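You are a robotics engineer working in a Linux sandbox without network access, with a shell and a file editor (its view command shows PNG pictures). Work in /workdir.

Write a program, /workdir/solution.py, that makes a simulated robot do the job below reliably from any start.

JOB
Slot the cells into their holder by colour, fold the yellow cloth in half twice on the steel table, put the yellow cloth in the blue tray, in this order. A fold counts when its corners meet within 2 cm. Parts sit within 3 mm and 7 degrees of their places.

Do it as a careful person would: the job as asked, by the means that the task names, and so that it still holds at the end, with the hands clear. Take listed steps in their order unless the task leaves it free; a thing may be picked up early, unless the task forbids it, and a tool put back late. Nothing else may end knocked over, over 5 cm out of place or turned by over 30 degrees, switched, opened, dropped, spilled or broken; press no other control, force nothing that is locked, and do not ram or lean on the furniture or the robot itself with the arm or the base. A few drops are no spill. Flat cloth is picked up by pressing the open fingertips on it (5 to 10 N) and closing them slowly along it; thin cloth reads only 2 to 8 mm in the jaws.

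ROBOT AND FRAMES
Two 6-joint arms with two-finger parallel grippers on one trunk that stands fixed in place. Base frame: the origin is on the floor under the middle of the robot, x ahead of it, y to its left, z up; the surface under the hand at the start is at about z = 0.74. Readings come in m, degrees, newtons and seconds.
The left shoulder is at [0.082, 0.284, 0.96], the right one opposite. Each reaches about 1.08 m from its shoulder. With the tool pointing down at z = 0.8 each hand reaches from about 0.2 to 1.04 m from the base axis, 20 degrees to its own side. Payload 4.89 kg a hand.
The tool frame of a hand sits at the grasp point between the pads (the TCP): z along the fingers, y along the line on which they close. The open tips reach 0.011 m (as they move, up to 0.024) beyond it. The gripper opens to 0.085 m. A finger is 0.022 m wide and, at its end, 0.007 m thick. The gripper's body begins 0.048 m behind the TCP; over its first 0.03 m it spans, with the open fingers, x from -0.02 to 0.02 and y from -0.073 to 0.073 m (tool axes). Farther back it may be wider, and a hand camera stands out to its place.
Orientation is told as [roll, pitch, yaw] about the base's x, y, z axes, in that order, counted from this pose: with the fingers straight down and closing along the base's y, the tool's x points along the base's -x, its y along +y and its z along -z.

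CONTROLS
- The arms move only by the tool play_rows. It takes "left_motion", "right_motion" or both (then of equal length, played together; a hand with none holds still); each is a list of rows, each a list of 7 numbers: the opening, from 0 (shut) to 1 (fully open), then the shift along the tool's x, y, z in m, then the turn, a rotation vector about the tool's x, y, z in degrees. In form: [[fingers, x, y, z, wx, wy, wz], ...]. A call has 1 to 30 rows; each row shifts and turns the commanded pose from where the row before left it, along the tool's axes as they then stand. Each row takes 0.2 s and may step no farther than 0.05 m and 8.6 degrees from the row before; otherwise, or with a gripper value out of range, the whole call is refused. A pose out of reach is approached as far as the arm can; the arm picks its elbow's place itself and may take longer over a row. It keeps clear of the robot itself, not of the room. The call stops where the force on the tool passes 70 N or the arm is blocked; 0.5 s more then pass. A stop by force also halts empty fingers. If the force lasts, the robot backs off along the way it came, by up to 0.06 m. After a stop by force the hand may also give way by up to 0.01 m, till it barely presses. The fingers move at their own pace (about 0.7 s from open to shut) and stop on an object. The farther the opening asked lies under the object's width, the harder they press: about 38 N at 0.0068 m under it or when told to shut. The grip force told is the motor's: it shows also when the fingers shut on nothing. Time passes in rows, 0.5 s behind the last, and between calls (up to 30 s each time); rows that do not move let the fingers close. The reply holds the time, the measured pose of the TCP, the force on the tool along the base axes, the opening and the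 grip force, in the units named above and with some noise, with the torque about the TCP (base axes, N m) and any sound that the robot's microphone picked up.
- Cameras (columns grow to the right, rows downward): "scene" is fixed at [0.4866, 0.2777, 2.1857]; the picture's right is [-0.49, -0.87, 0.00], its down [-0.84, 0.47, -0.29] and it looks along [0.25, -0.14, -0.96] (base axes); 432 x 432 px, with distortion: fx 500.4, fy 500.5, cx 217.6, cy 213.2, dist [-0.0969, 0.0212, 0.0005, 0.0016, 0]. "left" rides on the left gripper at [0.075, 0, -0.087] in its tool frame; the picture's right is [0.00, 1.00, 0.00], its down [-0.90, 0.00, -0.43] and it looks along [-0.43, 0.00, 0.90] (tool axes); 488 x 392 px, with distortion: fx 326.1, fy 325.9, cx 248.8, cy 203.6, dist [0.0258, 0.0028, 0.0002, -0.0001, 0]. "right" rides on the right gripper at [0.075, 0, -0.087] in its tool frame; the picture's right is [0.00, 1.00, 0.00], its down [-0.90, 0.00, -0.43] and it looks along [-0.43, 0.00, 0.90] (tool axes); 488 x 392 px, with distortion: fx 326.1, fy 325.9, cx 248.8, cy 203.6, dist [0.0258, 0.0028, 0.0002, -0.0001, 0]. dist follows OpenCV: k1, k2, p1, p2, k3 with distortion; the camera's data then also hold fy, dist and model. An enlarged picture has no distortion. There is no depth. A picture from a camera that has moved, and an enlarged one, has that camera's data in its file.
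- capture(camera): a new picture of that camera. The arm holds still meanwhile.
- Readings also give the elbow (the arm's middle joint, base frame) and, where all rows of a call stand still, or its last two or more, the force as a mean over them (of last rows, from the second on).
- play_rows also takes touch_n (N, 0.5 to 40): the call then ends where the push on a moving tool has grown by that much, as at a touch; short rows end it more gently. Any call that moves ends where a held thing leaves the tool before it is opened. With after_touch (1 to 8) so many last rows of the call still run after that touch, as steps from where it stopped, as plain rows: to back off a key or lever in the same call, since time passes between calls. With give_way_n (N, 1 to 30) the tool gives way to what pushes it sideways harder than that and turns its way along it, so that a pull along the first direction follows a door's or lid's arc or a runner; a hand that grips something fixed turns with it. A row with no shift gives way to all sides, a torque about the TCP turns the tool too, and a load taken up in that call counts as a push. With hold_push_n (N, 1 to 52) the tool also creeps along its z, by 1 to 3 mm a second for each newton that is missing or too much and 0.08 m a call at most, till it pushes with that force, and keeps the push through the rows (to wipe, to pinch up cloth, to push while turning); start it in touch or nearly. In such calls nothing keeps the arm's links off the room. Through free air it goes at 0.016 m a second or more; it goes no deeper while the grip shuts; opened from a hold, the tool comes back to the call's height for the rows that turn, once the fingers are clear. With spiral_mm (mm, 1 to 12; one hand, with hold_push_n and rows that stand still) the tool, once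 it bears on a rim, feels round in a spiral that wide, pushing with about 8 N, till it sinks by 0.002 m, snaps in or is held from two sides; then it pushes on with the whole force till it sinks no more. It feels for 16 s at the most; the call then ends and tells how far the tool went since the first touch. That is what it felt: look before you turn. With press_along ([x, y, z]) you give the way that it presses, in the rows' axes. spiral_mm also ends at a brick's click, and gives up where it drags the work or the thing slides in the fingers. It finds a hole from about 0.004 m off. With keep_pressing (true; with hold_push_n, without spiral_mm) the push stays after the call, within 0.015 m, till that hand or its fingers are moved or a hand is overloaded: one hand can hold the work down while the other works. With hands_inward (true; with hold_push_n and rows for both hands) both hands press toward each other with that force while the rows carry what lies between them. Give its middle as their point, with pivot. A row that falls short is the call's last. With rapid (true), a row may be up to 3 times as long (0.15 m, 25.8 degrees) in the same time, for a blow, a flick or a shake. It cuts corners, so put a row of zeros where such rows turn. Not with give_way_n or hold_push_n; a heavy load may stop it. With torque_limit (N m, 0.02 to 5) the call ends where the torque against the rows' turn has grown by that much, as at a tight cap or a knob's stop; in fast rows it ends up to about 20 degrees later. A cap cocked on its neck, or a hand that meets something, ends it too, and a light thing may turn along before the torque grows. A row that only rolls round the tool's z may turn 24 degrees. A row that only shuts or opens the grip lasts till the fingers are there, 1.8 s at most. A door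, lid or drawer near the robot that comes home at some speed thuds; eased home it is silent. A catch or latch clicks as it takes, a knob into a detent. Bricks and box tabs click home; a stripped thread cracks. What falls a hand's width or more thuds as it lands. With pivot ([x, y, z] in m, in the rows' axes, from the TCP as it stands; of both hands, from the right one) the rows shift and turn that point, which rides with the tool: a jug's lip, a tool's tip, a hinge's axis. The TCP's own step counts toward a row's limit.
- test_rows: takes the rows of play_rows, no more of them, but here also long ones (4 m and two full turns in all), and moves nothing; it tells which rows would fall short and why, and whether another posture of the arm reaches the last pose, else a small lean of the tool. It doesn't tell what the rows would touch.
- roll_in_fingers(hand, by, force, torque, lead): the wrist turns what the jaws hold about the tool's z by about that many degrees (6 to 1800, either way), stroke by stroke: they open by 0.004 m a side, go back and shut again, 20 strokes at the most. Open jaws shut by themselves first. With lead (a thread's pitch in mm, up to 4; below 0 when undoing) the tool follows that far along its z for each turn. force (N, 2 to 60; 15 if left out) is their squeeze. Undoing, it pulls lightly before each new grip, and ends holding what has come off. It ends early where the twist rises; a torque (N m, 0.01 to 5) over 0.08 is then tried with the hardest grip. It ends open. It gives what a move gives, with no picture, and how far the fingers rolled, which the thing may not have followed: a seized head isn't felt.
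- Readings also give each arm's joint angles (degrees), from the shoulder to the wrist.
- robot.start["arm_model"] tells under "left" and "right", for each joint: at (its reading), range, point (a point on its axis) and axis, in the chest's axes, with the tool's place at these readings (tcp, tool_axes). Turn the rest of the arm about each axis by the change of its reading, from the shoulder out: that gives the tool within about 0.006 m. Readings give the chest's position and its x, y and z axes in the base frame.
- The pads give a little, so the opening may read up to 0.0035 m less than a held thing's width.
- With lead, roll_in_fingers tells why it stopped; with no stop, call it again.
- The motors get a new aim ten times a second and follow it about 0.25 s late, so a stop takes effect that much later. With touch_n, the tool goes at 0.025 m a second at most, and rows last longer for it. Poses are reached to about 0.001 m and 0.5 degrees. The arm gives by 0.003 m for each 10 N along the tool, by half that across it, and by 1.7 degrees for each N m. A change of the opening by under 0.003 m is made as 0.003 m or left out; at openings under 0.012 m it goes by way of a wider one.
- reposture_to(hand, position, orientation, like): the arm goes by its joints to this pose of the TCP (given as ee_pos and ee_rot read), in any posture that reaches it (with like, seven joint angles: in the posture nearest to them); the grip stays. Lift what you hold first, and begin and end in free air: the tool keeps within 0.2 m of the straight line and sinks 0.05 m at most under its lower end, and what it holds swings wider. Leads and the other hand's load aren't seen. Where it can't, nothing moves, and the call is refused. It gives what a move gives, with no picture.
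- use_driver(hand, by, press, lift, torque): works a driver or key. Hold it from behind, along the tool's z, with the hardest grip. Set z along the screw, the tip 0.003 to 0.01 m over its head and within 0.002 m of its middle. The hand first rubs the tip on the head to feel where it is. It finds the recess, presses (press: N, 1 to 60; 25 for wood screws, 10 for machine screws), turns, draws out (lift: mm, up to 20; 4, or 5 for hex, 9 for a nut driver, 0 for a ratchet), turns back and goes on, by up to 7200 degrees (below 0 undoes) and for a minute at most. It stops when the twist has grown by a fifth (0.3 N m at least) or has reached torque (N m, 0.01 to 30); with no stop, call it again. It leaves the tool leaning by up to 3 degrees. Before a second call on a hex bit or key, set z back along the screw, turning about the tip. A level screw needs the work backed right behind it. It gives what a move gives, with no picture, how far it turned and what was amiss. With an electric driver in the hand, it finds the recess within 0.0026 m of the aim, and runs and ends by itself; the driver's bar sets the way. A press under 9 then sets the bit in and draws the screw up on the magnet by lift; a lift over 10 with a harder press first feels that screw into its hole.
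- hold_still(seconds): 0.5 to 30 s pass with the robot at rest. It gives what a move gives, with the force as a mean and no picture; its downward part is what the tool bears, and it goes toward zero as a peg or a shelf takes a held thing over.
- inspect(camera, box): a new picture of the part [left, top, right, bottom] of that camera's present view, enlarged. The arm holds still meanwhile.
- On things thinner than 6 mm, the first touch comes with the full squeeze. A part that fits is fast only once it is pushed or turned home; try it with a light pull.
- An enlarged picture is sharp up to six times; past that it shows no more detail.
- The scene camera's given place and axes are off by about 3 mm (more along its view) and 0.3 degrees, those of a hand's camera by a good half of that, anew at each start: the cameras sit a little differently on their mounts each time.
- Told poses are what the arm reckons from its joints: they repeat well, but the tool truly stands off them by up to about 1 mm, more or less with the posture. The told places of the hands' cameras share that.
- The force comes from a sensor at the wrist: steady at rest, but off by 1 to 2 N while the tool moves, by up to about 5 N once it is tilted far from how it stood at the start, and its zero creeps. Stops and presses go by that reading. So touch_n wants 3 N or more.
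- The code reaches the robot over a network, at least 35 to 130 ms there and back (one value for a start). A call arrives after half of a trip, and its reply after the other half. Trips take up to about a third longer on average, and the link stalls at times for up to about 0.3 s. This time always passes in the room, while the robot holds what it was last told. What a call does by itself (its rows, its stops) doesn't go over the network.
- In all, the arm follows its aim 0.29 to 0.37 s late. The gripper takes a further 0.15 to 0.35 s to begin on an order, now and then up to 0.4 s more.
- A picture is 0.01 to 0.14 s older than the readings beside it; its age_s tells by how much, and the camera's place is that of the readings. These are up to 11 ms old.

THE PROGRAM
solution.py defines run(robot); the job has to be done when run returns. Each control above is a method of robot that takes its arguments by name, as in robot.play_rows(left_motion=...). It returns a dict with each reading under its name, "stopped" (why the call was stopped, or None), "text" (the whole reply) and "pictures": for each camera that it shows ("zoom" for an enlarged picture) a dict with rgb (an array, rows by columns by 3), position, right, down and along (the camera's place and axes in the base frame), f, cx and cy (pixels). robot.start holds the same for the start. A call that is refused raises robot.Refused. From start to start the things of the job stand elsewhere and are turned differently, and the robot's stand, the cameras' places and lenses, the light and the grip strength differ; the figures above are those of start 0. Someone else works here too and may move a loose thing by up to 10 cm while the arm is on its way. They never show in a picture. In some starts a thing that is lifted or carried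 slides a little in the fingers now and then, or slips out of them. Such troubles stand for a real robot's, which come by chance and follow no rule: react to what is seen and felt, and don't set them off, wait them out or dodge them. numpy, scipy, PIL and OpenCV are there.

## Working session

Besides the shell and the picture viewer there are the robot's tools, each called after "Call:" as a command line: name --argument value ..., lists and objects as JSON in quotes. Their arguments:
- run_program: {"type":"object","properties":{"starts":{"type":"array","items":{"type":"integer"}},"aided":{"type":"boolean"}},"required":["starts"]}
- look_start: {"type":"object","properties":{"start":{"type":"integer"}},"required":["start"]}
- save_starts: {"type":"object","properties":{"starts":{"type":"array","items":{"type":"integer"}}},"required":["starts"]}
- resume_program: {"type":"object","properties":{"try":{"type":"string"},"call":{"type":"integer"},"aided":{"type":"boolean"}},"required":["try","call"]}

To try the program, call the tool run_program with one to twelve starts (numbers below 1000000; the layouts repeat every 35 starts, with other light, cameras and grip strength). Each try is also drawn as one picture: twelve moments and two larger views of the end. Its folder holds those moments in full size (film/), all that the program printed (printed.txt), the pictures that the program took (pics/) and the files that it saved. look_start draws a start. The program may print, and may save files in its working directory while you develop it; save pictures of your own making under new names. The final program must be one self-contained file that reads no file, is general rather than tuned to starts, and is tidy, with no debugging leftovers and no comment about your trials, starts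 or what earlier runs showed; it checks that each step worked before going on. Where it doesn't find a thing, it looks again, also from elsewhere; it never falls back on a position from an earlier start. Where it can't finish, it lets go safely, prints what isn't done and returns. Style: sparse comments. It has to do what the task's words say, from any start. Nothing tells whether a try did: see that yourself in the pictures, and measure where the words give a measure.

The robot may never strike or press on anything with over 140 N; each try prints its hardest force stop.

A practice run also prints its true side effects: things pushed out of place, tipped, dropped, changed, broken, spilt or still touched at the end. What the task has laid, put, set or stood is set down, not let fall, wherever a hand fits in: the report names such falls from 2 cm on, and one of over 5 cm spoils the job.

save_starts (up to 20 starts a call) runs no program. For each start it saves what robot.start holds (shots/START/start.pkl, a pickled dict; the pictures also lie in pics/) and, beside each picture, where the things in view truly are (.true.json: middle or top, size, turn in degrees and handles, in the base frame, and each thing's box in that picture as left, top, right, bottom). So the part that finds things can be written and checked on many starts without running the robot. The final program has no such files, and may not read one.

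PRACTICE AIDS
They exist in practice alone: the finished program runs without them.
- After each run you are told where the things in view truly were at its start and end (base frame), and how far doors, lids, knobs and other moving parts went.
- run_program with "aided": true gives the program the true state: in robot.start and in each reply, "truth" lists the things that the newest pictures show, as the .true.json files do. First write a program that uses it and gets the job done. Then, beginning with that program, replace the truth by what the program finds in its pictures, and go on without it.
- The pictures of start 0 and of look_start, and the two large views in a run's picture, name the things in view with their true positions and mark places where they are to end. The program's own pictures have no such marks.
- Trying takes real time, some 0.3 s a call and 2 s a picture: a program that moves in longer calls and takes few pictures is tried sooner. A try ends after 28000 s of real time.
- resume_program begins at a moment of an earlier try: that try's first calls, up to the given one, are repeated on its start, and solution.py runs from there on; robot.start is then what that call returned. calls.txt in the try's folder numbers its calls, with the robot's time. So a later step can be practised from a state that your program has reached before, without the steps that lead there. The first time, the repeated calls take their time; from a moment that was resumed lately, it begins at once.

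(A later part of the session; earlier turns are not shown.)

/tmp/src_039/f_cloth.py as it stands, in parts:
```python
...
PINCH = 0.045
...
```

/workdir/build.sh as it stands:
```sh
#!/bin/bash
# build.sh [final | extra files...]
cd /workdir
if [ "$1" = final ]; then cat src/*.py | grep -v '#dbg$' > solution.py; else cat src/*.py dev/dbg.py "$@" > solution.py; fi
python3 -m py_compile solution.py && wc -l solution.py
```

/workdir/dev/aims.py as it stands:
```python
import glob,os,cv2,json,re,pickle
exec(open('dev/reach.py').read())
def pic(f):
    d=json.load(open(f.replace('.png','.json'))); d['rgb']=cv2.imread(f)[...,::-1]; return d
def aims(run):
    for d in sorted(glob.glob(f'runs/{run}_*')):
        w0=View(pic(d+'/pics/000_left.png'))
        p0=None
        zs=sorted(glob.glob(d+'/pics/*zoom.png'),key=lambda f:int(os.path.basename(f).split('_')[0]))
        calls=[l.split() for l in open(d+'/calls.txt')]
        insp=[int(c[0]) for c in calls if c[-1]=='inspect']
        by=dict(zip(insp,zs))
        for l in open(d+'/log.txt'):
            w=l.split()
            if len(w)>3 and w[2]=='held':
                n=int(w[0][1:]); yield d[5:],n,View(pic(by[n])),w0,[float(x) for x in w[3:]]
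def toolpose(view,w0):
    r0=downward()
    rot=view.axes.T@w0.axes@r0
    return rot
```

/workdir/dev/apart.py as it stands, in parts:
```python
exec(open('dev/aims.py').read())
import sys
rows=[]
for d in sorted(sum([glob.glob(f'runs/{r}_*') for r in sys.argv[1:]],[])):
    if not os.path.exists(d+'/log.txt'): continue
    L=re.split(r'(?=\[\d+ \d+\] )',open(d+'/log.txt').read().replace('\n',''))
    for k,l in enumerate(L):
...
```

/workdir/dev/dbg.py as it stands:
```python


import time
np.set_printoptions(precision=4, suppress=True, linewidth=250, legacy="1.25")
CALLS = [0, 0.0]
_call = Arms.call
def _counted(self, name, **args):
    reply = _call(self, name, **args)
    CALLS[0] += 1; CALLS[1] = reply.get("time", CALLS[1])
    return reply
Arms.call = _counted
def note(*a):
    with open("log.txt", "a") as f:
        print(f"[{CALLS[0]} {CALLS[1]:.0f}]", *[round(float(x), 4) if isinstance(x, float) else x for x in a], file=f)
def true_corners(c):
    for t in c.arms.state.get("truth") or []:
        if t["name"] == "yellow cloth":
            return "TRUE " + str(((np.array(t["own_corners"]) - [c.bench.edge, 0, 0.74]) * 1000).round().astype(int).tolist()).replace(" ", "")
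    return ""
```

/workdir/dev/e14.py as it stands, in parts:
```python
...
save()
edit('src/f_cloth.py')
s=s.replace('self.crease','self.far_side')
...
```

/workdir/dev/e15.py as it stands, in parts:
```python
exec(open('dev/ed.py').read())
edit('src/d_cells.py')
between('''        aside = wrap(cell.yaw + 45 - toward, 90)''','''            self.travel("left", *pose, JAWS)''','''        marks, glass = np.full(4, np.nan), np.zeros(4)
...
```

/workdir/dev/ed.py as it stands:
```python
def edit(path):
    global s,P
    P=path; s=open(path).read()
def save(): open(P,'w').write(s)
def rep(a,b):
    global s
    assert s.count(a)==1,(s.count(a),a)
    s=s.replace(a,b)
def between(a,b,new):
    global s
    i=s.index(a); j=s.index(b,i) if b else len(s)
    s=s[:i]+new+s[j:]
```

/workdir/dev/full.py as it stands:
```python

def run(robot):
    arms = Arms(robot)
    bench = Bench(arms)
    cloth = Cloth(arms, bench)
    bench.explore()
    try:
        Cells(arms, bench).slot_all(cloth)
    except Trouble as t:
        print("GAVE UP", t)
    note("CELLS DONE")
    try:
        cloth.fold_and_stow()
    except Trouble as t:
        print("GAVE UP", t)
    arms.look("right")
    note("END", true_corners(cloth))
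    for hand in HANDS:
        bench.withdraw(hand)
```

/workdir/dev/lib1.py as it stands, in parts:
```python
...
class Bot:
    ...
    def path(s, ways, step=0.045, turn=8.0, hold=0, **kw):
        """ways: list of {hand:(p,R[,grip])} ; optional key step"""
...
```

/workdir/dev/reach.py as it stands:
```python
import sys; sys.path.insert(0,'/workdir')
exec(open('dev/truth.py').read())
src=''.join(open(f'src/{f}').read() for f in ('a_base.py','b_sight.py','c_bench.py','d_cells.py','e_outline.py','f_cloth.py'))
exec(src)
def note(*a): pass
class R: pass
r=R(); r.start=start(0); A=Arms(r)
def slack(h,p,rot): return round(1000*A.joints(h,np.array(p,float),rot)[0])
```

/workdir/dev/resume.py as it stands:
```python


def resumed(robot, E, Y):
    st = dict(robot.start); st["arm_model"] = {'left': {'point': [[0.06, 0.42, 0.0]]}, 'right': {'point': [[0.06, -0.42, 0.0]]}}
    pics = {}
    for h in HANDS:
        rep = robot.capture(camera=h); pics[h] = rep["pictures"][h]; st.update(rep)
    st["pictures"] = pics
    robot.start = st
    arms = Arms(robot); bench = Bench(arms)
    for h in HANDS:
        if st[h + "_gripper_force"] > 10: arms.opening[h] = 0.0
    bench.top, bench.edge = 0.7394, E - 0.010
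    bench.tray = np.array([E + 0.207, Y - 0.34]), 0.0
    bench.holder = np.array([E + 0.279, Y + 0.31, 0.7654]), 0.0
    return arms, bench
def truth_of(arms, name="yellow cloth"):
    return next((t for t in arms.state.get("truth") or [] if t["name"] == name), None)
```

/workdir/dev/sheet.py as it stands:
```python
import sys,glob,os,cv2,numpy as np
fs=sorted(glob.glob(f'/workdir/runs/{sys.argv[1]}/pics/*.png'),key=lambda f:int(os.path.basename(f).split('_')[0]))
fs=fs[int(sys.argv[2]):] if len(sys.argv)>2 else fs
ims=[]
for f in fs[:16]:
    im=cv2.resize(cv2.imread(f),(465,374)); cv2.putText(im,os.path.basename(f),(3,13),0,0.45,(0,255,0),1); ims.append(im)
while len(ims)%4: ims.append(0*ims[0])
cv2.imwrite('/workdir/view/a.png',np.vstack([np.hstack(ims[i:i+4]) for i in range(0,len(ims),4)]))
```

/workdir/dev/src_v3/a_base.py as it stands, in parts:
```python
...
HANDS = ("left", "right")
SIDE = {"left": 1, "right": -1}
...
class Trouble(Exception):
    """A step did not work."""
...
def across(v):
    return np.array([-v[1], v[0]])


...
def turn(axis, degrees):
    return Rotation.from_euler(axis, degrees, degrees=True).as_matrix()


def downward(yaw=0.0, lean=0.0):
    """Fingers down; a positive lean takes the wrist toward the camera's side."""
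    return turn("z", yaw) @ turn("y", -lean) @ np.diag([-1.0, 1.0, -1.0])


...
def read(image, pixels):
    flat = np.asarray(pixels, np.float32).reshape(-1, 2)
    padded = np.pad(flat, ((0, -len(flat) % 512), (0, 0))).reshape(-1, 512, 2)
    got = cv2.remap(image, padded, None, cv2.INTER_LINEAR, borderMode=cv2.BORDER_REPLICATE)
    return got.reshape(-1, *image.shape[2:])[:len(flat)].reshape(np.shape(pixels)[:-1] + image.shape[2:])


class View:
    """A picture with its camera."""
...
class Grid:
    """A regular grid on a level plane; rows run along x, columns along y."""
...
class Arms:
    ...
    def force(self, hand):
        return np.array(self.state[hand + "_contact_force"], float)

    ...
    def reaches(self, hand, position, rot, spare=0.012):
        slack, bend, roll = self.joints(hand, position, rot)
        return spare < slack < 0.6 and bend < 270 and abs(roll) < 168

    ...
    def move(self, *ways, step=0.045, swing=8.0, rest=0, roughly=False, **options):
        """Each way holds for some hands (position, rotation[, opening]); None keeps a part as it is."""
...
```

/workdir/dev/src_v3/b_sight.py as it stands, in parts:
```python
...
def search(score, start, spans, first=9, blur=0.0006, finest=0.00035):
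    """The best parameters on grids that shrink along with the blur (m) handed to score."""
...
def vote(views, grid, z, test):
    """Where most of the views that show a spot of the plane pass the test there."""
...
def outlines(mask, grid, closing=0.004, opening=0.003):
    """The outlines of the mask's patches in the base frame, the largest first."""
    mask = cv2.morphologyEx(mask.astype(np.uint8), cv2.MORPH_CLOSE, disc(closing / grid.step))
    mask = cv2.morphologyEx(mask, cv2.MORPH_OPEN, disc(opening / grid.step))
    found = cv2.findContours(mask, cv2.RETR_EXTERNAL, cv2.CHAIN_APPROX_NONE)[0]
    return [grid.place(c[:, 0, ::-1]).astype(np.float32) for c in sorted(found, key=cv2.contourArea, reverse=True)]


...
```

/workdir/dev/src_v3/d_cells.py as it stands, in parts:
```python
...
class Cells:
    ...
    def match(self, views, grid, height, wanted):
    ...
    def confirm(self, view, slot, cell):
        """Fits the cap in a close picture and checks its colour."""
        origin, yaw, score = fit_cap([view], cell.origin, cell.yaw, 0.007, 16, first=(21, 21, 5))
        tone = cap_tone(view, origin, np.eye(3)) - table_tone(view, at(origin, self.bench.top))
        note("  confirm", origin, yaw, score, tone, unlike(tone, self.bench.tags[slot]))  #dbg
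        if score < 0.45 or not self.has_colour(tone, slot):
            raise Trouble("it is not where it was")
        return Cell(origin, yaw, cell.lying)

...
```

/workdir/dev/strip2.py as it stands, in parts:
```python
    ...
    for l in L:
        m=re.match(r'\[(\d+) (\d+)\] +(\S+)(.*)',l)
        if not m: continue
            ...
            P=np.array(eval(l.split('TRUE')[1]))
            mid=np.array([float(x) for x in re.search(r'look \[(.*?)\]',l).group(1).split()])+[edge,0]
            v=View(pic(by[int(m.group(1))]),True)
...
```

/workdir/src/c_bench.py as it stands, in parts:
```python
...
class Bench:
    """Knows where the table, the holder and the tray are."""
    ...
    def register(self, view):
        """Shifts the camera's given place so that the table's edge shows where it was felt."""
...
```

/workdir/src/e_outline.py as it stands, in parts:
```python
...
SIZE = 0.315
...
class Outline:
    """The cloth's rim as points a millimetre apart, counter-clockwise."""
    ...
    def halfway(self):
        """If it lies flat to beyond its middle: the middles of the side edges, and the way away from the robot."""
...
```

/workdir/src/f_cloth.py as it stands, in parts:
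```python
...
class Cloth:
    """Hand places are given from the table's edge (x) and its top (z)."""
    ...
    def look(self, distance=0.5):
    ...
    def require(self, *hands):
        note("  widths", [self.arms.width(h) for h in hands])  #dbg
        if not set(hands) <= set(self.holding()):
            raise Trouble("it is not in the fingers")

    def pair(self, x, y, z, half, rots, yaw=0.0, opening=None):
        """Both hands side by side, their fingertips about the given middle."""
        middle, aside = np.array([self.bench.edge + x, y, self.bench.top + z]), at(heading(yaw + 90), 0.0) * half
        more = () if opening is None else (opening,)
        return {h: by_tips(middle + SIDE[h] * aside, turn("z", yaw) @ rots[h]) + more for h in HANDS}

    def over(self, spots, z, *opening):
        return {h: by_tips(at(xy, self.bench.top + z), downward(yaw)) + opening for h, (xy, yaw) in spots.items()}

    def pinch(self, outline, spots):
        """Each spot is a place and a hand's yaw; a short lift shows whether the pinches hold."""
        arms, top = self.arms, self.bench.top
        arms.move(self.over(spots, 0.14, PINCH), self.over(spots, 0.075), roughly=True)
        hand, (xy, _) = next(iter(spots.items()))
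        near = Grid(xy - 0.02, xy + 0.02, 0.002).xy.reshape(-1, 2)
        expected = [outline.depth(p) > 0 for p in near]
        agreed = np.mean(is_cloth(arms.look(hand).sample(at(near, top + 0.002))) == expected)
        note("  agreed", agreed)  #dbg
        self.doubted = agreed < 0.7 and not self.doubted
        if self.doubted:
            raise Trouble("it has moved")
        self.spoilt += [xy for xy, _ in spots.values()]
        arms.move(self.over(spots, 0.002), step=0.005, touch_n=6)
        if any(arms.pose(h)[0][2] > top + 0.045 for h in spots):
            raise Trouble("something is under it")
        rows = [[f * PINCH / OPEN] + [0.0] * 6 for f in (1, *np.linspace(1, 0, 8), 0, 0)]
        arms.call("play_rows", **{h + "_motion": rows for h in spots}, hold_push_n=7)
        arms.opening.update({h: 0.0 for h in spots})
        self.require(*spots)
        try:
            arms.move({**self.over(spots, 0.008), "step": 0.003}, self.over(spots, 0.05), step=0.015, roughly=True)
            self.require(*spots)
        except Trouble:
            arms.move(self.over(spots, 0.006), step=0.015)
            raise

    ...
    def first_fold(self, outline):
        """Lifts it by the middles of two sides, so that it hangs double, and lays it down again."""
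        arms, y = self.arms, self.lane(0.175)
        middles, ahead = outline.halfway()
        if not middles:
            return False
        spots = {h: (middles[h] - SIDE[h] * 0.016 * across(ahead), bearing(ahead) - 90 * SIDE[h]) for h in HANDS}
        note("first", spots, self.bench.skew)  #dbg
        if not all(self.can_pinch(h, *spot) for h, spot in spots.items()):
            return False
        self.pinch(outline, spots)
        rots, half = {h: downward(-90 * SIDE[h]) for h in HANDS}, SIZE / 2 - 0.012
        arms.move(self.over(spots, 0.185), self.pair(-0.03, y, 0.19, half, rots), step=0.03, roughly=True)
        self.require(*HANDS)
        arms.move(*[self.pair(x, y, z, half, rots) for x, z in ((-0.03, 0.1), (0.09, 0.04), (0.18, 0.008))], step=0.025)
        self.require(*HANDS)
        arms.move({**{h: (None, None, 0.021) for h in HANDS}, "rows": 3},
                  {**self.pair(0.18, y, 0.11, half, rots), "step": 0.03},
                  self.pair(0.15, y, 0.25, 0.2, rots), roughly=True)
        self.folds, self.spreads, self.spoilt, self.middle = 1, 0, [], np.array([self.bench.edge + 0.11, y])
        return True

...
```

View /workdir/view/a.png

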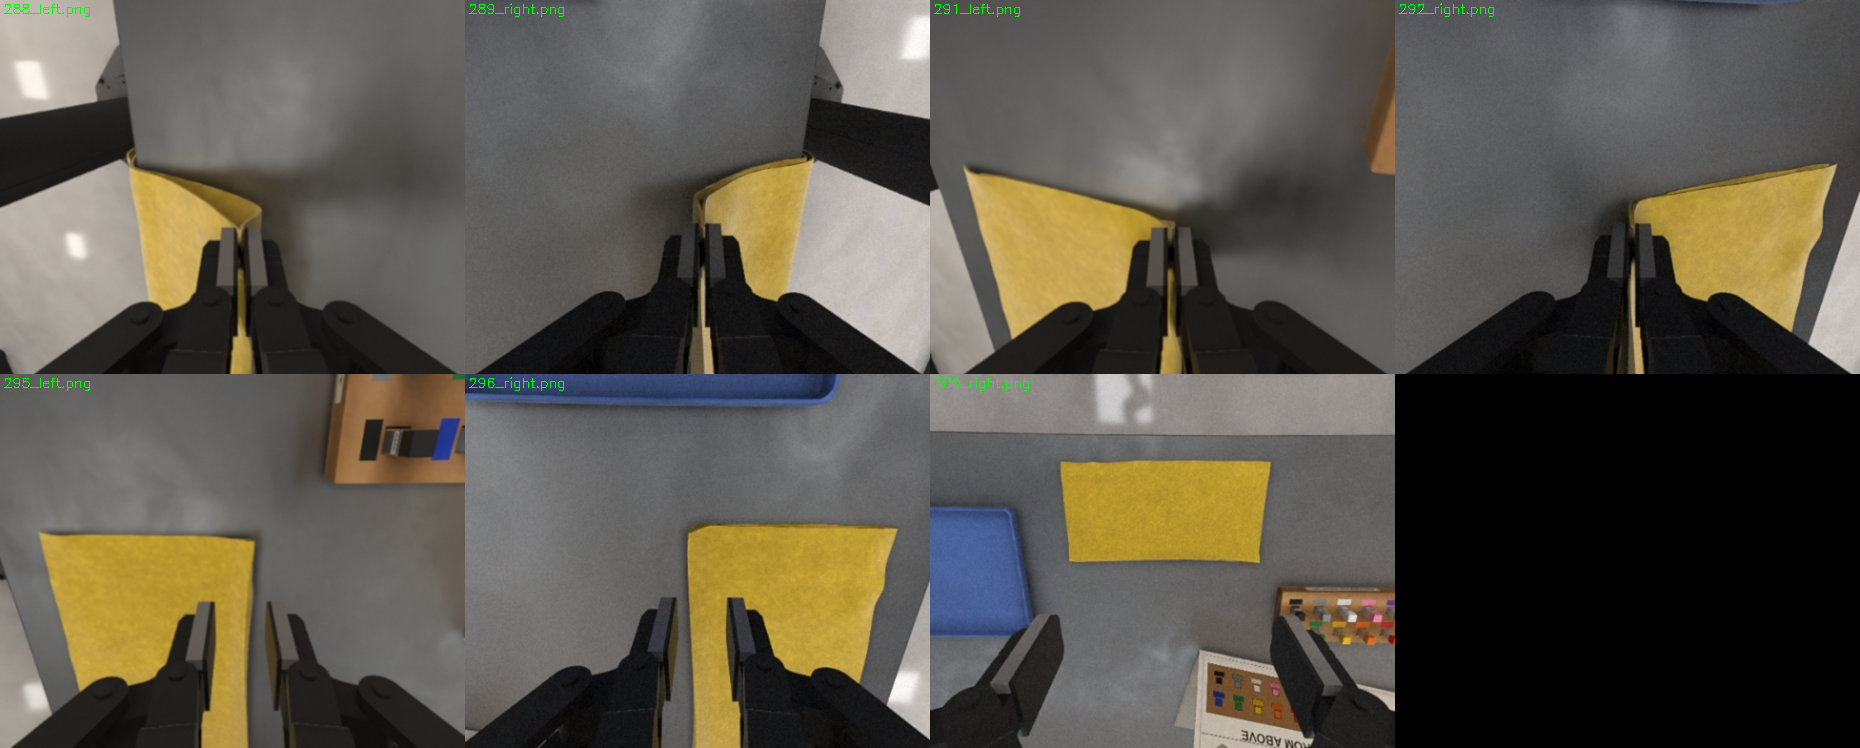

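```bash
cd /workdir && cat > dev/mid.py <<'EOF'
exec(open('dev/aims.py').read())
import sys
note=lambda *a:None
for d in sorted(sum([glob.glob(f'runs/{r}_*') for r in sys.argv[1:]],[])):
    fs=sorted(glob.glob(d+'/pics/*.png'),key=lambda f:int(os.path.basename(f).split('_')[0]))
    calls=[l.split() for l in open(d+'/calls.txt')]
    caps=[int(c[0]) for c in calls if c[-1] in('inspect','capture')]
    by=dict(zip(caps,[f for f in fs if not os.path.basename(f).startswith('000')]))
    L=re.split(r'(?=\[\d+ \d+\] )',open(d+'/log.txt').read().replace('\n',''))
    B=Bench(A);want=False
    for l in L:
        m=re.match(r'\[(\d+) (\d+)\] +(\S+)(.*)',l)
        if not m: continue
        k=m.group(3)
        if k=='bench': B.top,B.edge=map(float,m.group(4).split()[:2])
        if k=='edge': B.edge=float(m.group(4))
        if k=='look':
            P=np.array(eval(l.split('TRUE')[1])); mid=np.array([float(x) for x in re.search(r'look \[(.*?)\]',l).group(1).split()])+[B.edge,0]
            if want:
                far=[i for i in range(4) if i not in near]
                print('f1',[int((P[n]-P[min(far,key=lambda f:np.linalg.norm(P[f]-P[n]))])[0]) for n in near]); want=False
        if k=='first':
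            v=View(pic(by[int(m.group(1))]),True); B.register(v)
            g=Grid(mid-0.3,mid+0.3,0.001)
            o=Outline(outlines(vote([v],g,B.top+0.002,is_cloth),g,0.002,0.002)[0])
            M,ahead=o.halfway()
            if M is None: continue
            near=sorted(np.argsort(P[:,0])[:2],key=lambda n:-P[n,1]); C=P[near,:2]/1000+[B.edge,0]
            w=np.linalg.norm(M['left']-M['right'])
            err=[(M[h]-c)@ahead*1000-157.5 for h,c in zip(HANDS,C)]
            lat=[(M[h]-c)@across(ahead)*1000*SIDE[h] for h,c in zip(HANDS,C)]
            print(d[5:],m.group(1),'skew %.1f'%(B.skew*1000),'w %.1f'%(w*1000),'true w %.0f'%(np.linalg.norm(C[0]-C[1])*1000),'err',np.round(err,1),'alt',np.round(np.array(err)+(w-SIZE)*500,1),'lat',np.round(lat,1),end=' ')
            want=True
EOF
python3 dev/mid.py 050 047
```

```text
047_start1 229 skew 0.8 w 310.7 true w 316 err [0.6 0.8] alt [-1.5 -1.3] lat [-4.4 -0.5] f1 [-4, -2]
047_start1 437 skew 1.3 w 309.2 true w 312 err [-0.9  0.2] alt [-3.8 -2.7] lat [-6.   2.9] f1 [-4, -2]
047_start11 212 skew -1.2 w 310.0 true w 314 err [-0.8  0.8] alt [-3.3 -1.7] lat [-5.5  1.7] f1 [-3, 7]
047_start11 470 skew -1.7 w 314.4 true w 310 err [-1.4  0.8] alt [-1.7  0.5] lat [-1.   5.4] f1 [-2, -7]
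047_start11 730 skew -0.7 w 314.2 true w 304 err [-1.3  1. ] alt [-1.7  0.6] lat [2.  7.8] f1 [-1, -2]
047_start16 210 skew 1.8 w 310.8 true w 314 err [-1.1  0.3] alt [-3.2 -1.8] lat [-3.4  0.2] f1 [-4, -3]
047_start16 392 skew 1.8 w 313.2 true w 315 err [ 0.3 -0.4] alt [-0.7 -1.3] lat [-2.4  0.5] f1 [-4, -6]
047_start17 223 skew 0.3 w 311.7 true w 316 err [-2.9 -0.9] alt [-4.5 -2.6] lat [-5.   1.1] f1 [0, -2]
047_start17 422 skew 0.8 w 311.3 true w 315 err [-3.2 -2.5] alt [-5.  -4.4] lat [-3.5 -0.2] f1 [-6, -1]
047_start18 224 skew -3.7 w 313.1 true w 316 err [-0.9  1.2] alt [-1.8  0.2] lat [-3.   0.1] f1 [29, -3]
047_start18 334 skew -4.2 w 312.1 true w 317 err [-0.5 -1.3] alt [-1.9 -2.7] lat [-1.3 -3.6] f1 [31, -3]
047_start18 453 skew -4.2 w 314.3 true w 318 err [-0.7 -0.5] alt [-1.1 -0.9] lat [-3.8 -0.4] f1 [25, 8]
047_start18 564 skew -3.7 w 313.0 true w 316 err [-0.2 -0.2] alt [-1.2 -1.2] lat [ 0.8 -4.2] f1 [-4, 0]
047_start21 340 skew 1.8 w 311.7 true w 311 err [0.2 0.4] alt [-1.5 -1.3] lat [-1.9  2.5] f1 [-3, -1]
047_start21 432 skew 1.8 w 312.4 true w 312 err [1.5 1.3] alt [ 0.2 -0. ] lat [ 2.7 -2.3] f1 [-3, -4]
047_start21 622 skew 1.8 w 313.5 true w 312 err [-0.6  1. ] alt [-1.4  0.3] lat [1.5 0. ] f1 [-1, -5]
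047_start22 214 skew 1.8 w 312.7 true w 313 err [-0.5 -0.4] alt [-1.6 -1.6] lat [-5.1  4.7] f1 [-5, -6]
047_start22 358 skew 1.3 w 308.6 true w 312 err [-3.6 -2.5] alt [-6.8 -5.7] lat [-7.5  3.7] f1 [-1, -6]
047_start25 224 skew 3.3 w 314.9 true w 309 err [ 0.  -0.6] alt [-0.  -0.7] lat [5.8 0.1] f1 [-5, -2]
047_start3 241 skew -1.7 w 311.7 true w 314 err [-0.5  0.1] alt [-2.2 -1.5] lat [-2.4  0.2] f1 [-4, -4]
047_start3 372 skew -1.2 w 312.8 true w 308 err [-0.9  1.1] alt [-2.  -0.1] lat [-1.4  6.1] f1 [-4, -5]
047_start32 263 skew 2.8 w 313.9 true w 316 err [-0.3 -0.5] alt [-0.9 -1.1] lat [-1.5 -0.7] f1 [-2, -4]
047_start32 471 skew 2.8 w 316.5 true w 310 err [ 1.1 -2.2] alt [ 1.9 -1.4] lat [3.3 3.1] f1 [-8, -2]
047_start32 551 skew 2.3 w 313.7 true w 308 err [-1.3 -0.2] alt [-1.9 -0.8] lat [ 6.8 -1.1] f1 [-9, -12]
047_start32 762 skew 2.8 w 315.1 true w 311 err [ 0.  -1.1] alt [ 0.1 -1. ] lat [ 7.5 -3.4] f1 [-3, -4]
047_start6 228 skew -1.2 w 312.9 true w 313 err [-0.2  0.8] alt [-1.3 -0.3] lat [-2.1  1.9] f1 [-3, -4]
047_start6 372 skew -1.2 w 310.0 true w 314 err [-1.7  0. ] alt [-4.2 -2.5] lat [-6.5  2. ] f1 [-2, -4]
047_start9 221 skew 0.3 w 313.5 true w 315 err [0.6 0.7] alt [-0.1  0. ] lat [-4.4  2.8] f1 [-4, -5]
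047_start9 427 skew 0.3 w 312.5 true w 312 err [0. 1.] alt [-1.2 -0.2] lat [-3.6  4.2] f1 [-5, -5]
050_start10 207 skew -2.7 w 312.9 true w 316 err [0.  1.5] alt [-1.1  0.4] lat [-4.7  1.5] f1 [-4, -4]
050_start13 208 skew -0.2 w 311.8 true w 316 err [-0.9  0.6] alt [-2.5 -1. ] lat [-4.5  0.4] f1 [-5, -6]
050_start14 212 skew 0.8 w 312.9 true w 315 err [-0.2 -0.1] alt [-1.3 -1.1] lat [-8.8  6.7] f1 [-5, -4]
050_start15 225 skew -1.7 w 311.1 true w 316 err [-1.4  1.5] alt [-3.3 -0.4] lat [-6.7  1.8] f1 [-4, -4]
050_start18 225 skew -4.2 w 311.5 true w 316 err [-0.8  0.3] alt [-2.5 -1.4] lat [-4.4 -0.2] f1 [-5, -4]
050_start21 440 skew 1.8 w 311.6 true w 313 err [ 0.2 -0.1] alt [-1.5 -1.8] lat [ 1.6 -3. ] f1 [3, -5]
050_start24 215 skew -3.2 w 314.8 true w 314 err [-0.5  1.1] alt [-0.6  1. ] lat [-0.5  1.3] f1 [-6, -5]
050_start25 242 skew 3.8 w 315.1 true w 315 err [-0.6  0.2] alt [-0.6  0.2] lat [-0.5  0.6] f1 [-5, -7]
050_start27 234 skew -0.2 w 313.4 true w 314 err [-2.6  1.6] alt [-3.4  0.8] lat [-1.6  0.6] f1 [-3, -6]
050_start30 237 skew 6.8 w 309.4 true w 314 err [-1.2 -0.6] alt [-4.  -3.3] lat [-4.6  0. ] f1 [-21, -11]
050_start30 426 skew 7.3 w 311.3 true w 310 err [-0.8 -1.1] alt [-2.7 -2.9] lat [ 3.4 -2.1] f1 [-2, -2]
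050_start32 304 skew 2.8 w 314.5 true w 316 err [-0.  -0.8] alt [-0.3 -1. ] lat [-1.1 -0.5] f1 [-3, -5]
050_start4 248 skew -3.2 w 313.4 true w 317 err [ 0.8 -0.3] alt [-0.  -1.1] lat [-1.5 -1.8] f1 [-4, -4]
```

```bash
cd /workdir && cat > dev/x7.py <<'EOF'
def run(robot):
    arms, bench = resumed(robot, 0.5802, -0.01)
    c = Cloth(arms, bench)
    arms.opening = {h: 0.0 for h in HANDS}
    y = 0.0
    def T(tag):
        for h in HANDS: arms.look(h)
        note(tag, true_corners(c), (arms.force("right") - arms.force("left"))[1] / 2)
    def R(l): return {h: turn("y", l) @ downward(-90 * SIDE[h]) for h in HANDS}
    for half in (0.1455, 0.143, 0.1405):
        arms.move(c.pair(-0.03, y, 0.19, half, R(0)), rest=4)
        T(half)
    arms.move(*[c.pair(x, y, z, half, R(l)) for x, z, l in ((-0.03, 0.1, 0), (0.09, 0.04, 0), (0.18, 0.008, 0))], step=0.025)
    T("down")
    arms.move({**{h: (None, None, 0.021) for h in HANDS}, "rows": 3})
    arms.move({**c.pair(0.18, y, 0.11, half, R(0)), "step": 0.03})
    T("up")
    arms.move(c.pair(0.15, y, 0.25, 0.2, R(0)), roughly=True)
    c.middle = np.array([bench.edge + 0.11, y]); c.look()
EOF
./build.sh dev/resume.py dev/x7.py
```

```text
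1635 solution.py
```

Call:
resume_program --try "050_start30" --call 243 --aided true

```text
start 30: the program ran to its end; ended at 465 s after 22 calls; force stops 0; side effects: none; picture: runs/054_start30/film.png
truly, at the start (base frame, m): red reference cell middle [0.795, 0.471, 0.764], turned -98.0 degrees; orange reference cell middle [0.72, 0.402, 0.764], turned -87.0 degrees; yellow reference cell middle [0.715, 0.219, 0.764], turned 64.0 degrees; green reference cell middle [0.782, 0.41, 0.764], turned -73.0 degrees; blue reference cell middle [0.672, 0.116, 0.764], turned 22.0 degrees; purple reference cell middle [0.643, 0.262, 0.764], turned 134.0 degrees; pink reference cell middle [0.682, 0.189, 0.764], turned -79.0 degrees; white reference cell middle [0.639, 0.427, 0.764], turned 79.0 degrees; grey reference cell middle [0.701, 0.273, 0.764], turned 78.0 degrees; black reference cell middle [0.78, 0.294, 0.764], turned 90.0 degrees; yellow cloth middle [0.734, 0.006, 0.756], its own corners [[0.748, 0.035, 0.741], [0.796, -0.049, 0.741], [0.747, -0.101, 0.741], [0.6, 0.092, 0.741]], 32% lying open; steel table top [0.974, -0.01, 0.74], turned -90.0 degrees; cel tray top [0.79, -0.35, 0.744], turned -90.0 degrees; wooden cell holder middle [0.86, 0.3, 0.753], turned -90.0 degrees
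truly, at the end (base frame, m): red reference cell middle [0.884, 0.379, 0.772], turned -90.0 degrees; orange reference cell middle [0.884, 0.338, 0.772], turned -90.0 degrees; yellow reference cell middle [0.884, 0.298, 0.772], turned -90.0 degrees; green reference cell middle [0.884, 0.258, 0.772], turned -90.0 degrees; blue reference cell middle [0.885, 0.218, 0.772], turned -90.0 degrees; purple reference cell middle [0.842, 0.378, 0.772], turned -90.0 degrees; pink reference cell middle [0.842, 0.338, 0.772], turned -90.0 degrees; white reference cell middle [0.842, 0.299, 0.772], turned -90.0 degrees; grey reference cell middle [0.842, 0.258, 0.772], turned -90.0 degrees; black reference cell middle [0.842, 0.218, 0.772], turned -90.0 degrees; yellow cloth middle [0.69, -0.001, 0.743], its own corners [[0.612, 0.16, 0.741], [0.608, -0.156, 0.741], [0.619, -0.155, 0.741], [0.636, 0.161, 0.741]], 51% lying open; steel table top [0.974, -0.01, 0.74], turned -90.0 degrees; cel tray top [0.79, -0.35, 0.744], turned -90.0 degrees
```

```bash
cd /workdir && cat runs/054_start30/log.txt; python3 dev/sheet.py 054_start30 -11
```

```text
[3 445] 0.1455 TRUE [[-44,159,52],[-17,-153,52],[-15,-157,54],[-11,149,58]] 9.2
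[6 447] 0.143 TRUE [[-42,160,52],[-18,-152,51],[-17,-156,53],[-11,150,59]] 8.35
[9 450] 0.1405 TRUE [[-39,160,51],[-18,-153,50],[-17,-156,52],[-18,153,58]] 2.95
[12 453] down TRUE [[41,161,1],[38,-155,1],[50,-155,1],[65,162,1]] 2.8
[16 457] up TRUE [[42,160,1],[38,-156,1],[49,-155,1],[66,161,1]] -0.2
[20 465] look [0.1171 0.0001] [0.1613 0.3179] -1.6325 0.953 TRUE [[42,160,1],[38,-156,1],[49,-155,1],[66,161,1]]
```

View /workdir/view/a.png

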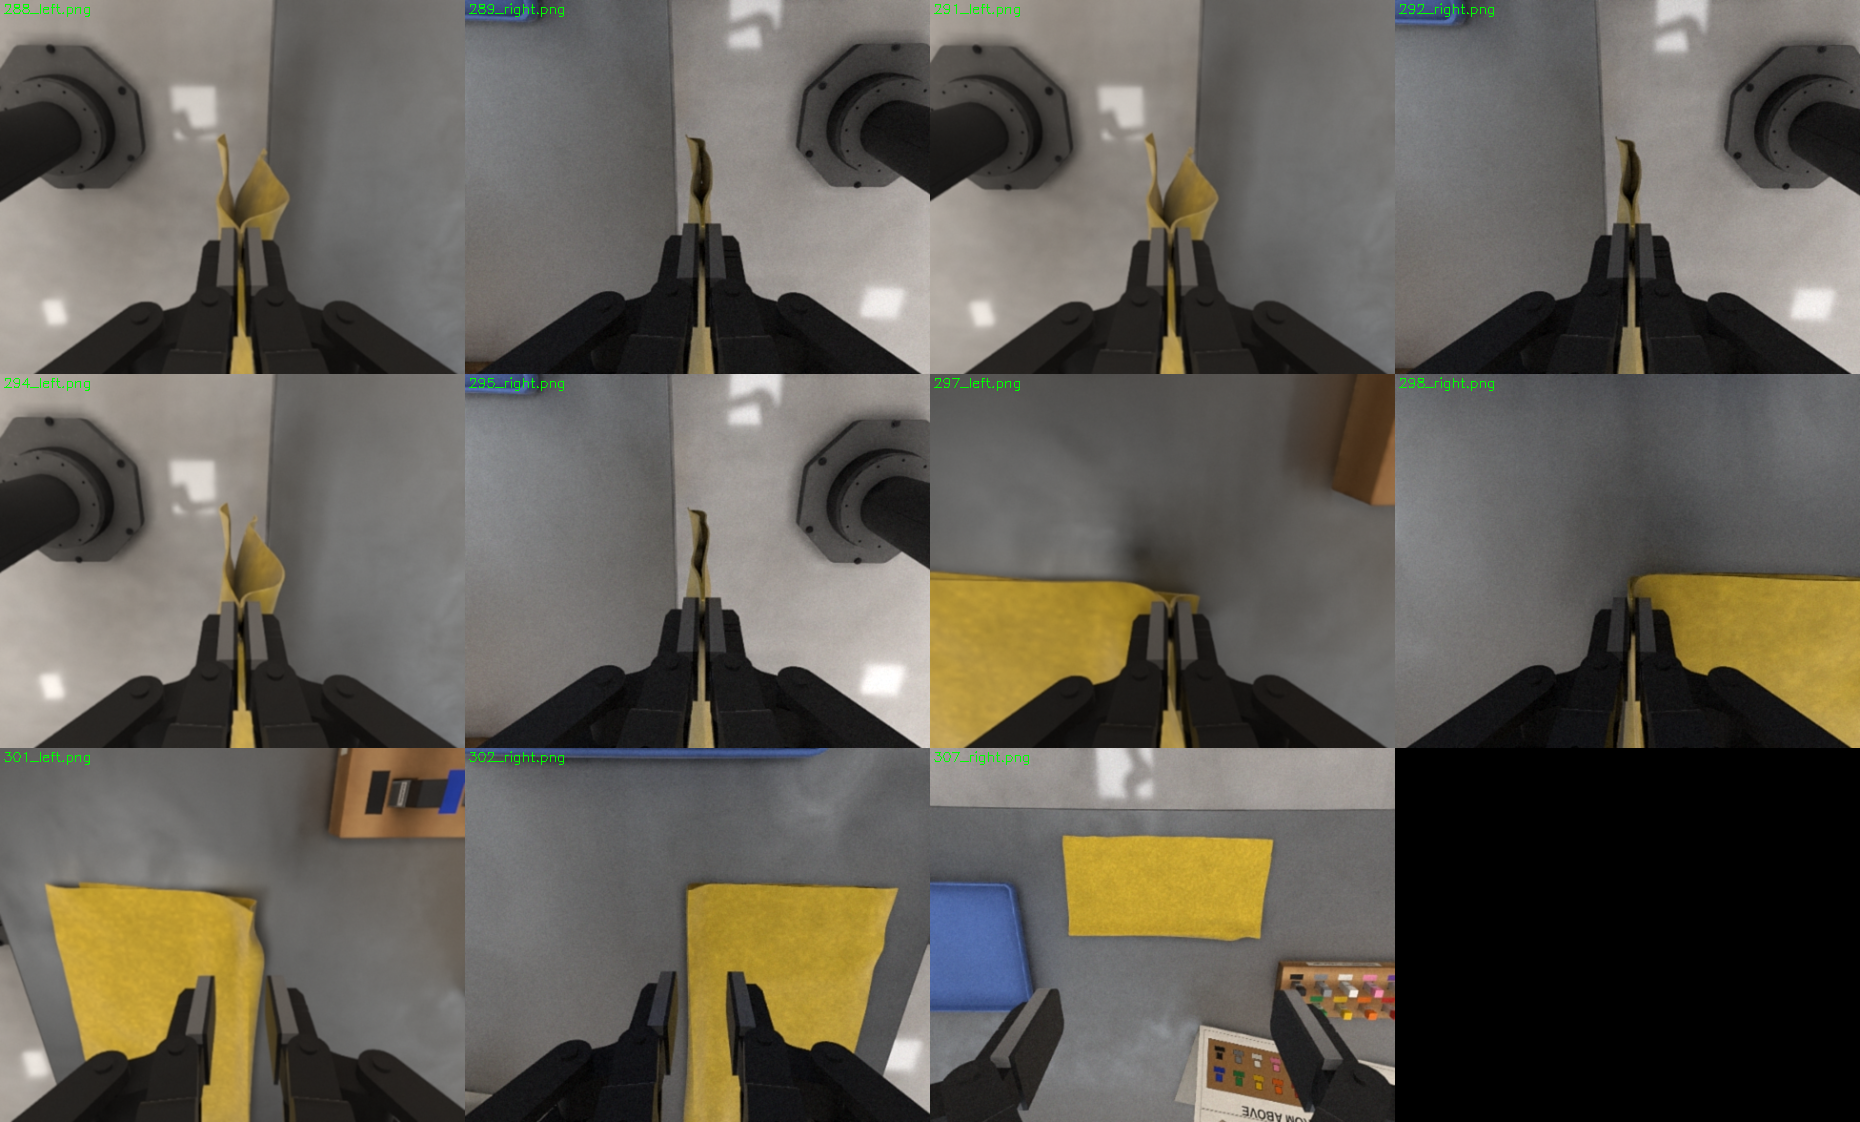

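```bash
cd /workdir && cat > dev/x7.py <<'EOF'
def run(robot):
    arms, bench = resumed(robot, 0.5802, -0.01)
    c = Cloth(arms, bench)
    arms.opening = {h: 0.0 for h in HANDS}
    y = 0.0
    def T(tag):
        for h in HANDS: arms.look(h)
        note(tag, true_corners(c), (arms.force("right") - arms.force("left"))[1] / 2)
    def R(l): return {h: turn("y", l) @ downward(-90 * SIDE[h]) for h in HANDS}
    spots = {'left': (np.array([0.7646, 0.1393]), -90.42064721972497), 'right': (np.array([ 0.7615, -0.1383]), 89.57935278027503)}
    half = 0.1388 + 0.001
    arms.move(c.over(spots, 0.185), step=0.03, roughly=True)
    T("top")
    arms.move(c.pair(-0.03, y, 0.19, half, R(0)), step=0.03, roughly=True)
    T("hang")
    arms.move(*[c.pair(x, y, z, half, R(l)) for x, z, l in ((-0.03, 0.1, 0), (0.09, 0.04, 0), (0.18, 0.008, 0))], step=0.025)
    T("down")
    arms.move({**{h: (None, None, 0.021) for h in HANDS}, "rows": 3})
    arms.move({**c.pair(0.18, y, 0.11, half, R(0)), "step": 0.03})
    T("up")
    arms.move(c.pair(0.15, y, 0.25, 0.2, R(0)), roughly=True)
    c.middle = np.array([bench.edge + 0.11, y]); c.look()
EOF
./build.sh dev/resume.py dev/x7.py
```

```text
1638 solution.py
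```

Call:
resume_program --try "050_start30" --call 242 --aided true

```text
start 30: the program ran to its end; ended at 461 s after 19 calls; force stops 0; side effects: none; picture: runs/055_start30/film.png
truly, at the start (base frame, m): red reference cell middle [0.795, 0.471, 0.764], turned -98.0 degrees; orange reference cell middle [0.72, 0.402, 0.764], turned -87.0 degrees; yellow reference cell middle [0.715, 0.219, 0.764], turned 64.0 degrees; green reference cell middle [0.782, 0.41, 0.764], turned -73.0 degrees; blue reference cell middle [0.672, 0.116, 0.764], turned 22.0 degrees; purple reference cell middle [0.643, 0.262, 0.764], turned 134.0 degrees; pink reference cell middle [0.682, 0.189, 0.764], turned -79.0 degrees; white reference cell middle [0.639, 0.427, 0.764], turned 79.0 degrees; grey reference cell middle [0.701, 0.273, 0.764], turned 78.0 degrees; black reference cell middle [0.78, 0.294, 0.764], turned 90.0 degrees; yellow cloth middle [0.734, 0.006, 0.756], its own corners [[0.748, 0.035, 0.741], [0.796, -0.049, 0.741], [0.747, -0.101, 0.741], [0.6, 0.092, 0.741]], 32% lying open; steel table top [0.974, -0.01, 0.74], turned -90.0 degrees; cel tray top [0.79, -0.35, 0.744], turned -90.0 degrees; wooden cell holder middle [0.86, 0.3, 0.753], turned -90.0 degrees
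truly, at the end (base frame, m): red reference cell middle [0.884, 0.379, 0.772], turned -90.0 degrees; orange reference cell middle [0.884, 0.338, 0.772], turned -90.0 degrees; yellow reference cell middle [0.884, 0.298, 0.772], turned -90.0 degrees; green reference cell middle [0.884, 0.258, 0.772], turned -90.0 degrees; blue reference cell middle [0.885, 0.218, 0.772], turned -90.0 degrees; purple reference cell middle [0.842, 0.378, 0.772], turned -90.0 degrees; pink reference cell middle [0.842, 0.338, 0.772], turned -90.0 degrees; white reference cell middle [0.842, 0.299, 0.772], turned -90.0 degrees; grey reference cell middle [0.842, 0.258, 0.772], turned -90.0 degrees; black reference cell middle [0.842, 0.218, 0.772], turned -90.0 degrees; yellow cloth middle [0.689, 0.002, 0.743], its own corners [[0.613, 0.163, 0.741], [0.606, -0.153, 0.741], [0.62, -0.152, 0.741], [0.637, 0.163, 0.741]], 51% lying open; steel table top [0.974, -0.01, 0.74], turned -90.0 degrees; cel tray top [0.79, -0.35, 0.744], turned -90.0 degrees
```

```bash
cd /workdir && cat runs/055_start30/log.txt; python3 dev/sheet.py 055_start30 -11
```

```text
[3 442] top TRUE [[191,164,46],[202,-151,45],[203,-151,48],[230,148,58]] 0.6
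[6 445] hang TRUE [[-19,164,53],[-5,-149,51],[-5,-149,54],[10,153,67]] 2.35
[9 449] down TRUE [[42,164,1],[37,-153,1],[50,-152,1],[66,164,1]] 2.1
[13 452] up TRUE [[43,163,1],[36,-153,1],[50,-152,1],[67,163,1]] 0.2
[17 461] look [0.1161 0.0028] [0.1614 0.317 ] -1.7909 0.9522 TRUE [[43,163,1],[36,-153,1],[50,-152,1],[67,163,1]]
```

View /workdir/view/a.png

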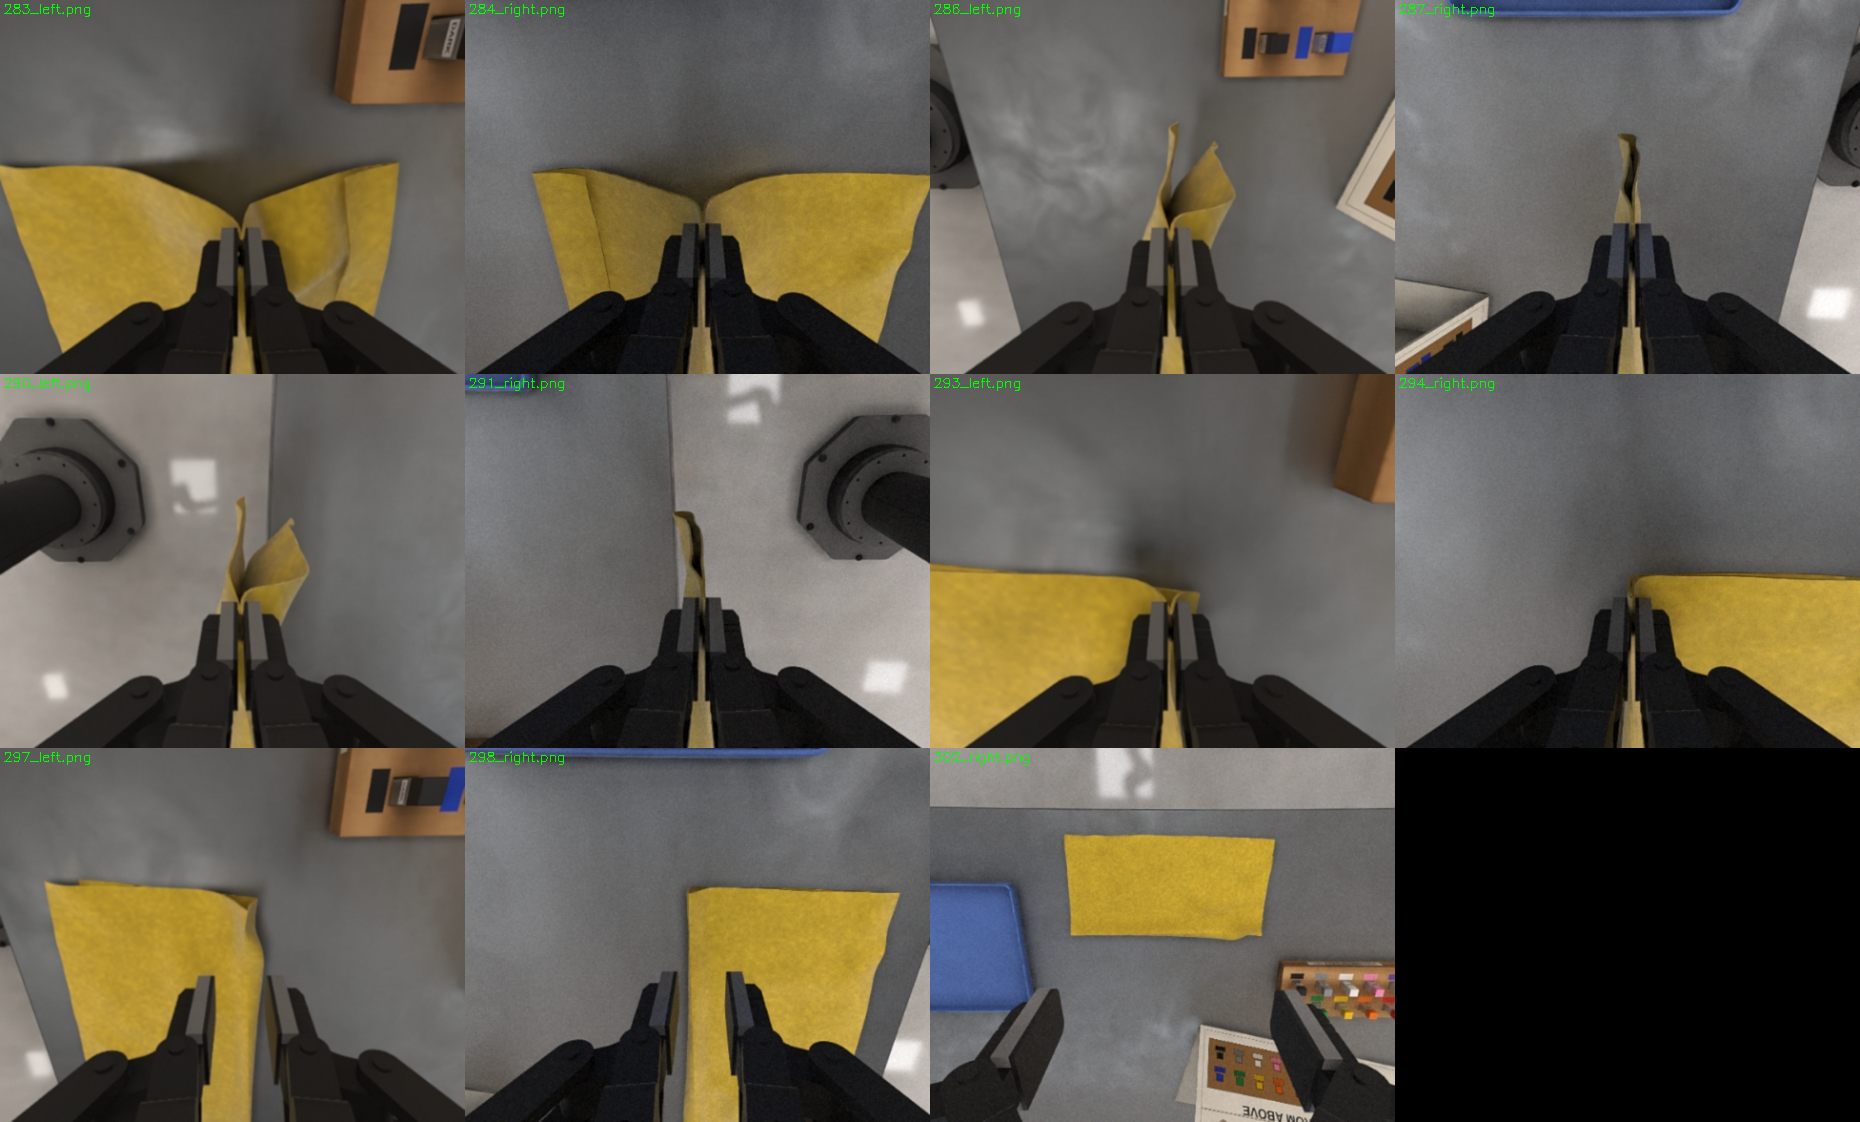

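```bash
cd /workdir && cp -r src dev/src_v4 && python3 - <<'EOF'
exec(open('dev/ed.py').read())
edit('src/f_cloth.py')
between('''        rots, half = {h: downward(-90 * SIDE[h]) for h in HANDS}, SIZE / 2 - 0.012
''','''        self.folds, self.spreads, self.spoilt, self.middle = 1,''','''
        def both(x, z, lean=0, half=SIZE / 2 - 0.012):
            return self.pair(x, y, z, half, {h: turn("y", lean) @ downward(-90 * SIDE[h]) for h in HANDS})

        # Fingers that point back at the robot let the crease fall flat.
        lean = max(a for a in range(0, 26, 5) if not a or all(arms.reaches(h, *both(0.19, 0, a)[h]) for h in HANDS))
        note("  lean", lean)  #dbg
        arms.move(self.over(spots, 0.185), both(-0.03, 0.19), step=0.03, roughly=True)
        self.require(*HANDS)
        arms.move(both(-0.03, 0.1), both(0.09, 0.04, lean), both(0.18, 0.009, lean), step=0.025)
        self.require(*HANDS)
        arms.move({**{h: (None, None, 0.021) for h in HANDS}, "rows": 3},
                  {**both(0.18 + 0.0008 * lean, 0.06, 0.8 * lean), "step": 0.03},
                  both(0.18, 0.11), both(0.15, 0.25, half=0.2), roughly=True)
''')
rep('''        arms, top = self.arms, self.bench.top
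        arms.move(self.over(spots, 0.14, PINCH)''','''        arms, top = self.arms, self.bench.top
        self.spoilt += [xy for xy, _ in spots.values()]
        arms.move(self.over(spots, 0.14, PINCH)''')
rep('''            raise Trouble("it has moved")
        self.spoilt += [xy for xy, _ in spots.values()]
''','''            raise Trouble("it has moved")
''')
save()
edit('src/d_cells.py')
rep("cell.yaw, 0.007, 16, first=(21, 21, 5))","cell.yaw, 0.007, 40, first=(21, 21, 11))")
save()
EOF
cat dev/ed.py; sed -n '/def first_fold/,/def slide/p' src/f_cloth.py
```

```text
def edit(path):
    global s,P
    P=path; s=open(path).read()
def save(): open(P,'w').write(s)
def rep(a,b):
    global s
    assert s.count(a)==1,(s.count(a),a)
    s=s.replace(a,b)
def between(a,b,new):
    global s
    i=s.index(a); j=s.index(b,i) if b else len(s)
    s=s[:i]+new+s[j:]
    def first_fold(self, outline):
        """Lifts it by the middles of two sides, so that it hangs double, and lays it down again."""
        arms, y = self.arms, self.lane(0.175)
        middles, ahead = outline.halfway()
        if not middles:
            return False
        spots = {h: (middles[h] - SIDE[h] * 0.016 * across(ahead), bearing(ahead) - 90 * SIDE[h]) for h in HANDS}
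        note("first", spots, self.bench.skew)  #dbg
        if not all(self.can_pinch(h, *spot) for h, spot in spots.items()):
            return False
        self.pinch(outline, spots)

        def both(x, z, lean=0, half=SIZE / 2 - 0.012):
            return self.pair(x, y, z, half, {h: turn("y", lean) @ downward(-90 * SIDE[h]) for h in HANDS})

        # Fingers that point back at the robot let the crease fall flat.
        lean = max(a for a in range(0, 26, 5) if not a or all(arms.reaches(h, *both(0.19, 0, a)[h]) for h in HANDS))
        note("  lean", lean)  #dbg
        arms.move(self.over(spots, 0.185), both(-0.03, 0.19), step=0.03, roughly=True)
        self.require(*HANDS)
        arms.move(both(-0.03, 0.1), both(0.09, 0.04, lean), both(0.18, 0.009, lean), step=0.025)
        self.require(*HANDS)
        arms.move({**{h: (None, None, 0.021) for h in HANDS}, "rows": 3},
                  {**both(0.18 + 0.0008 * lean, 0.06, 0.8 * lean), "step": 0.03},
                  both(0.18, 0.11), both(0.15, 0.25, half=0.2), roughly=True)
        self.folds, self.spreads, self.spoilt, self.middle = 1, 0, [], np.array([self.bench.edge + 0.11, y])
        return True

    def slide(self, hand, start, yaw, end, angle):
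```

```bash
cd /workdir && ./build.sh dev/full.py
```

```text
1623 solution.py
```

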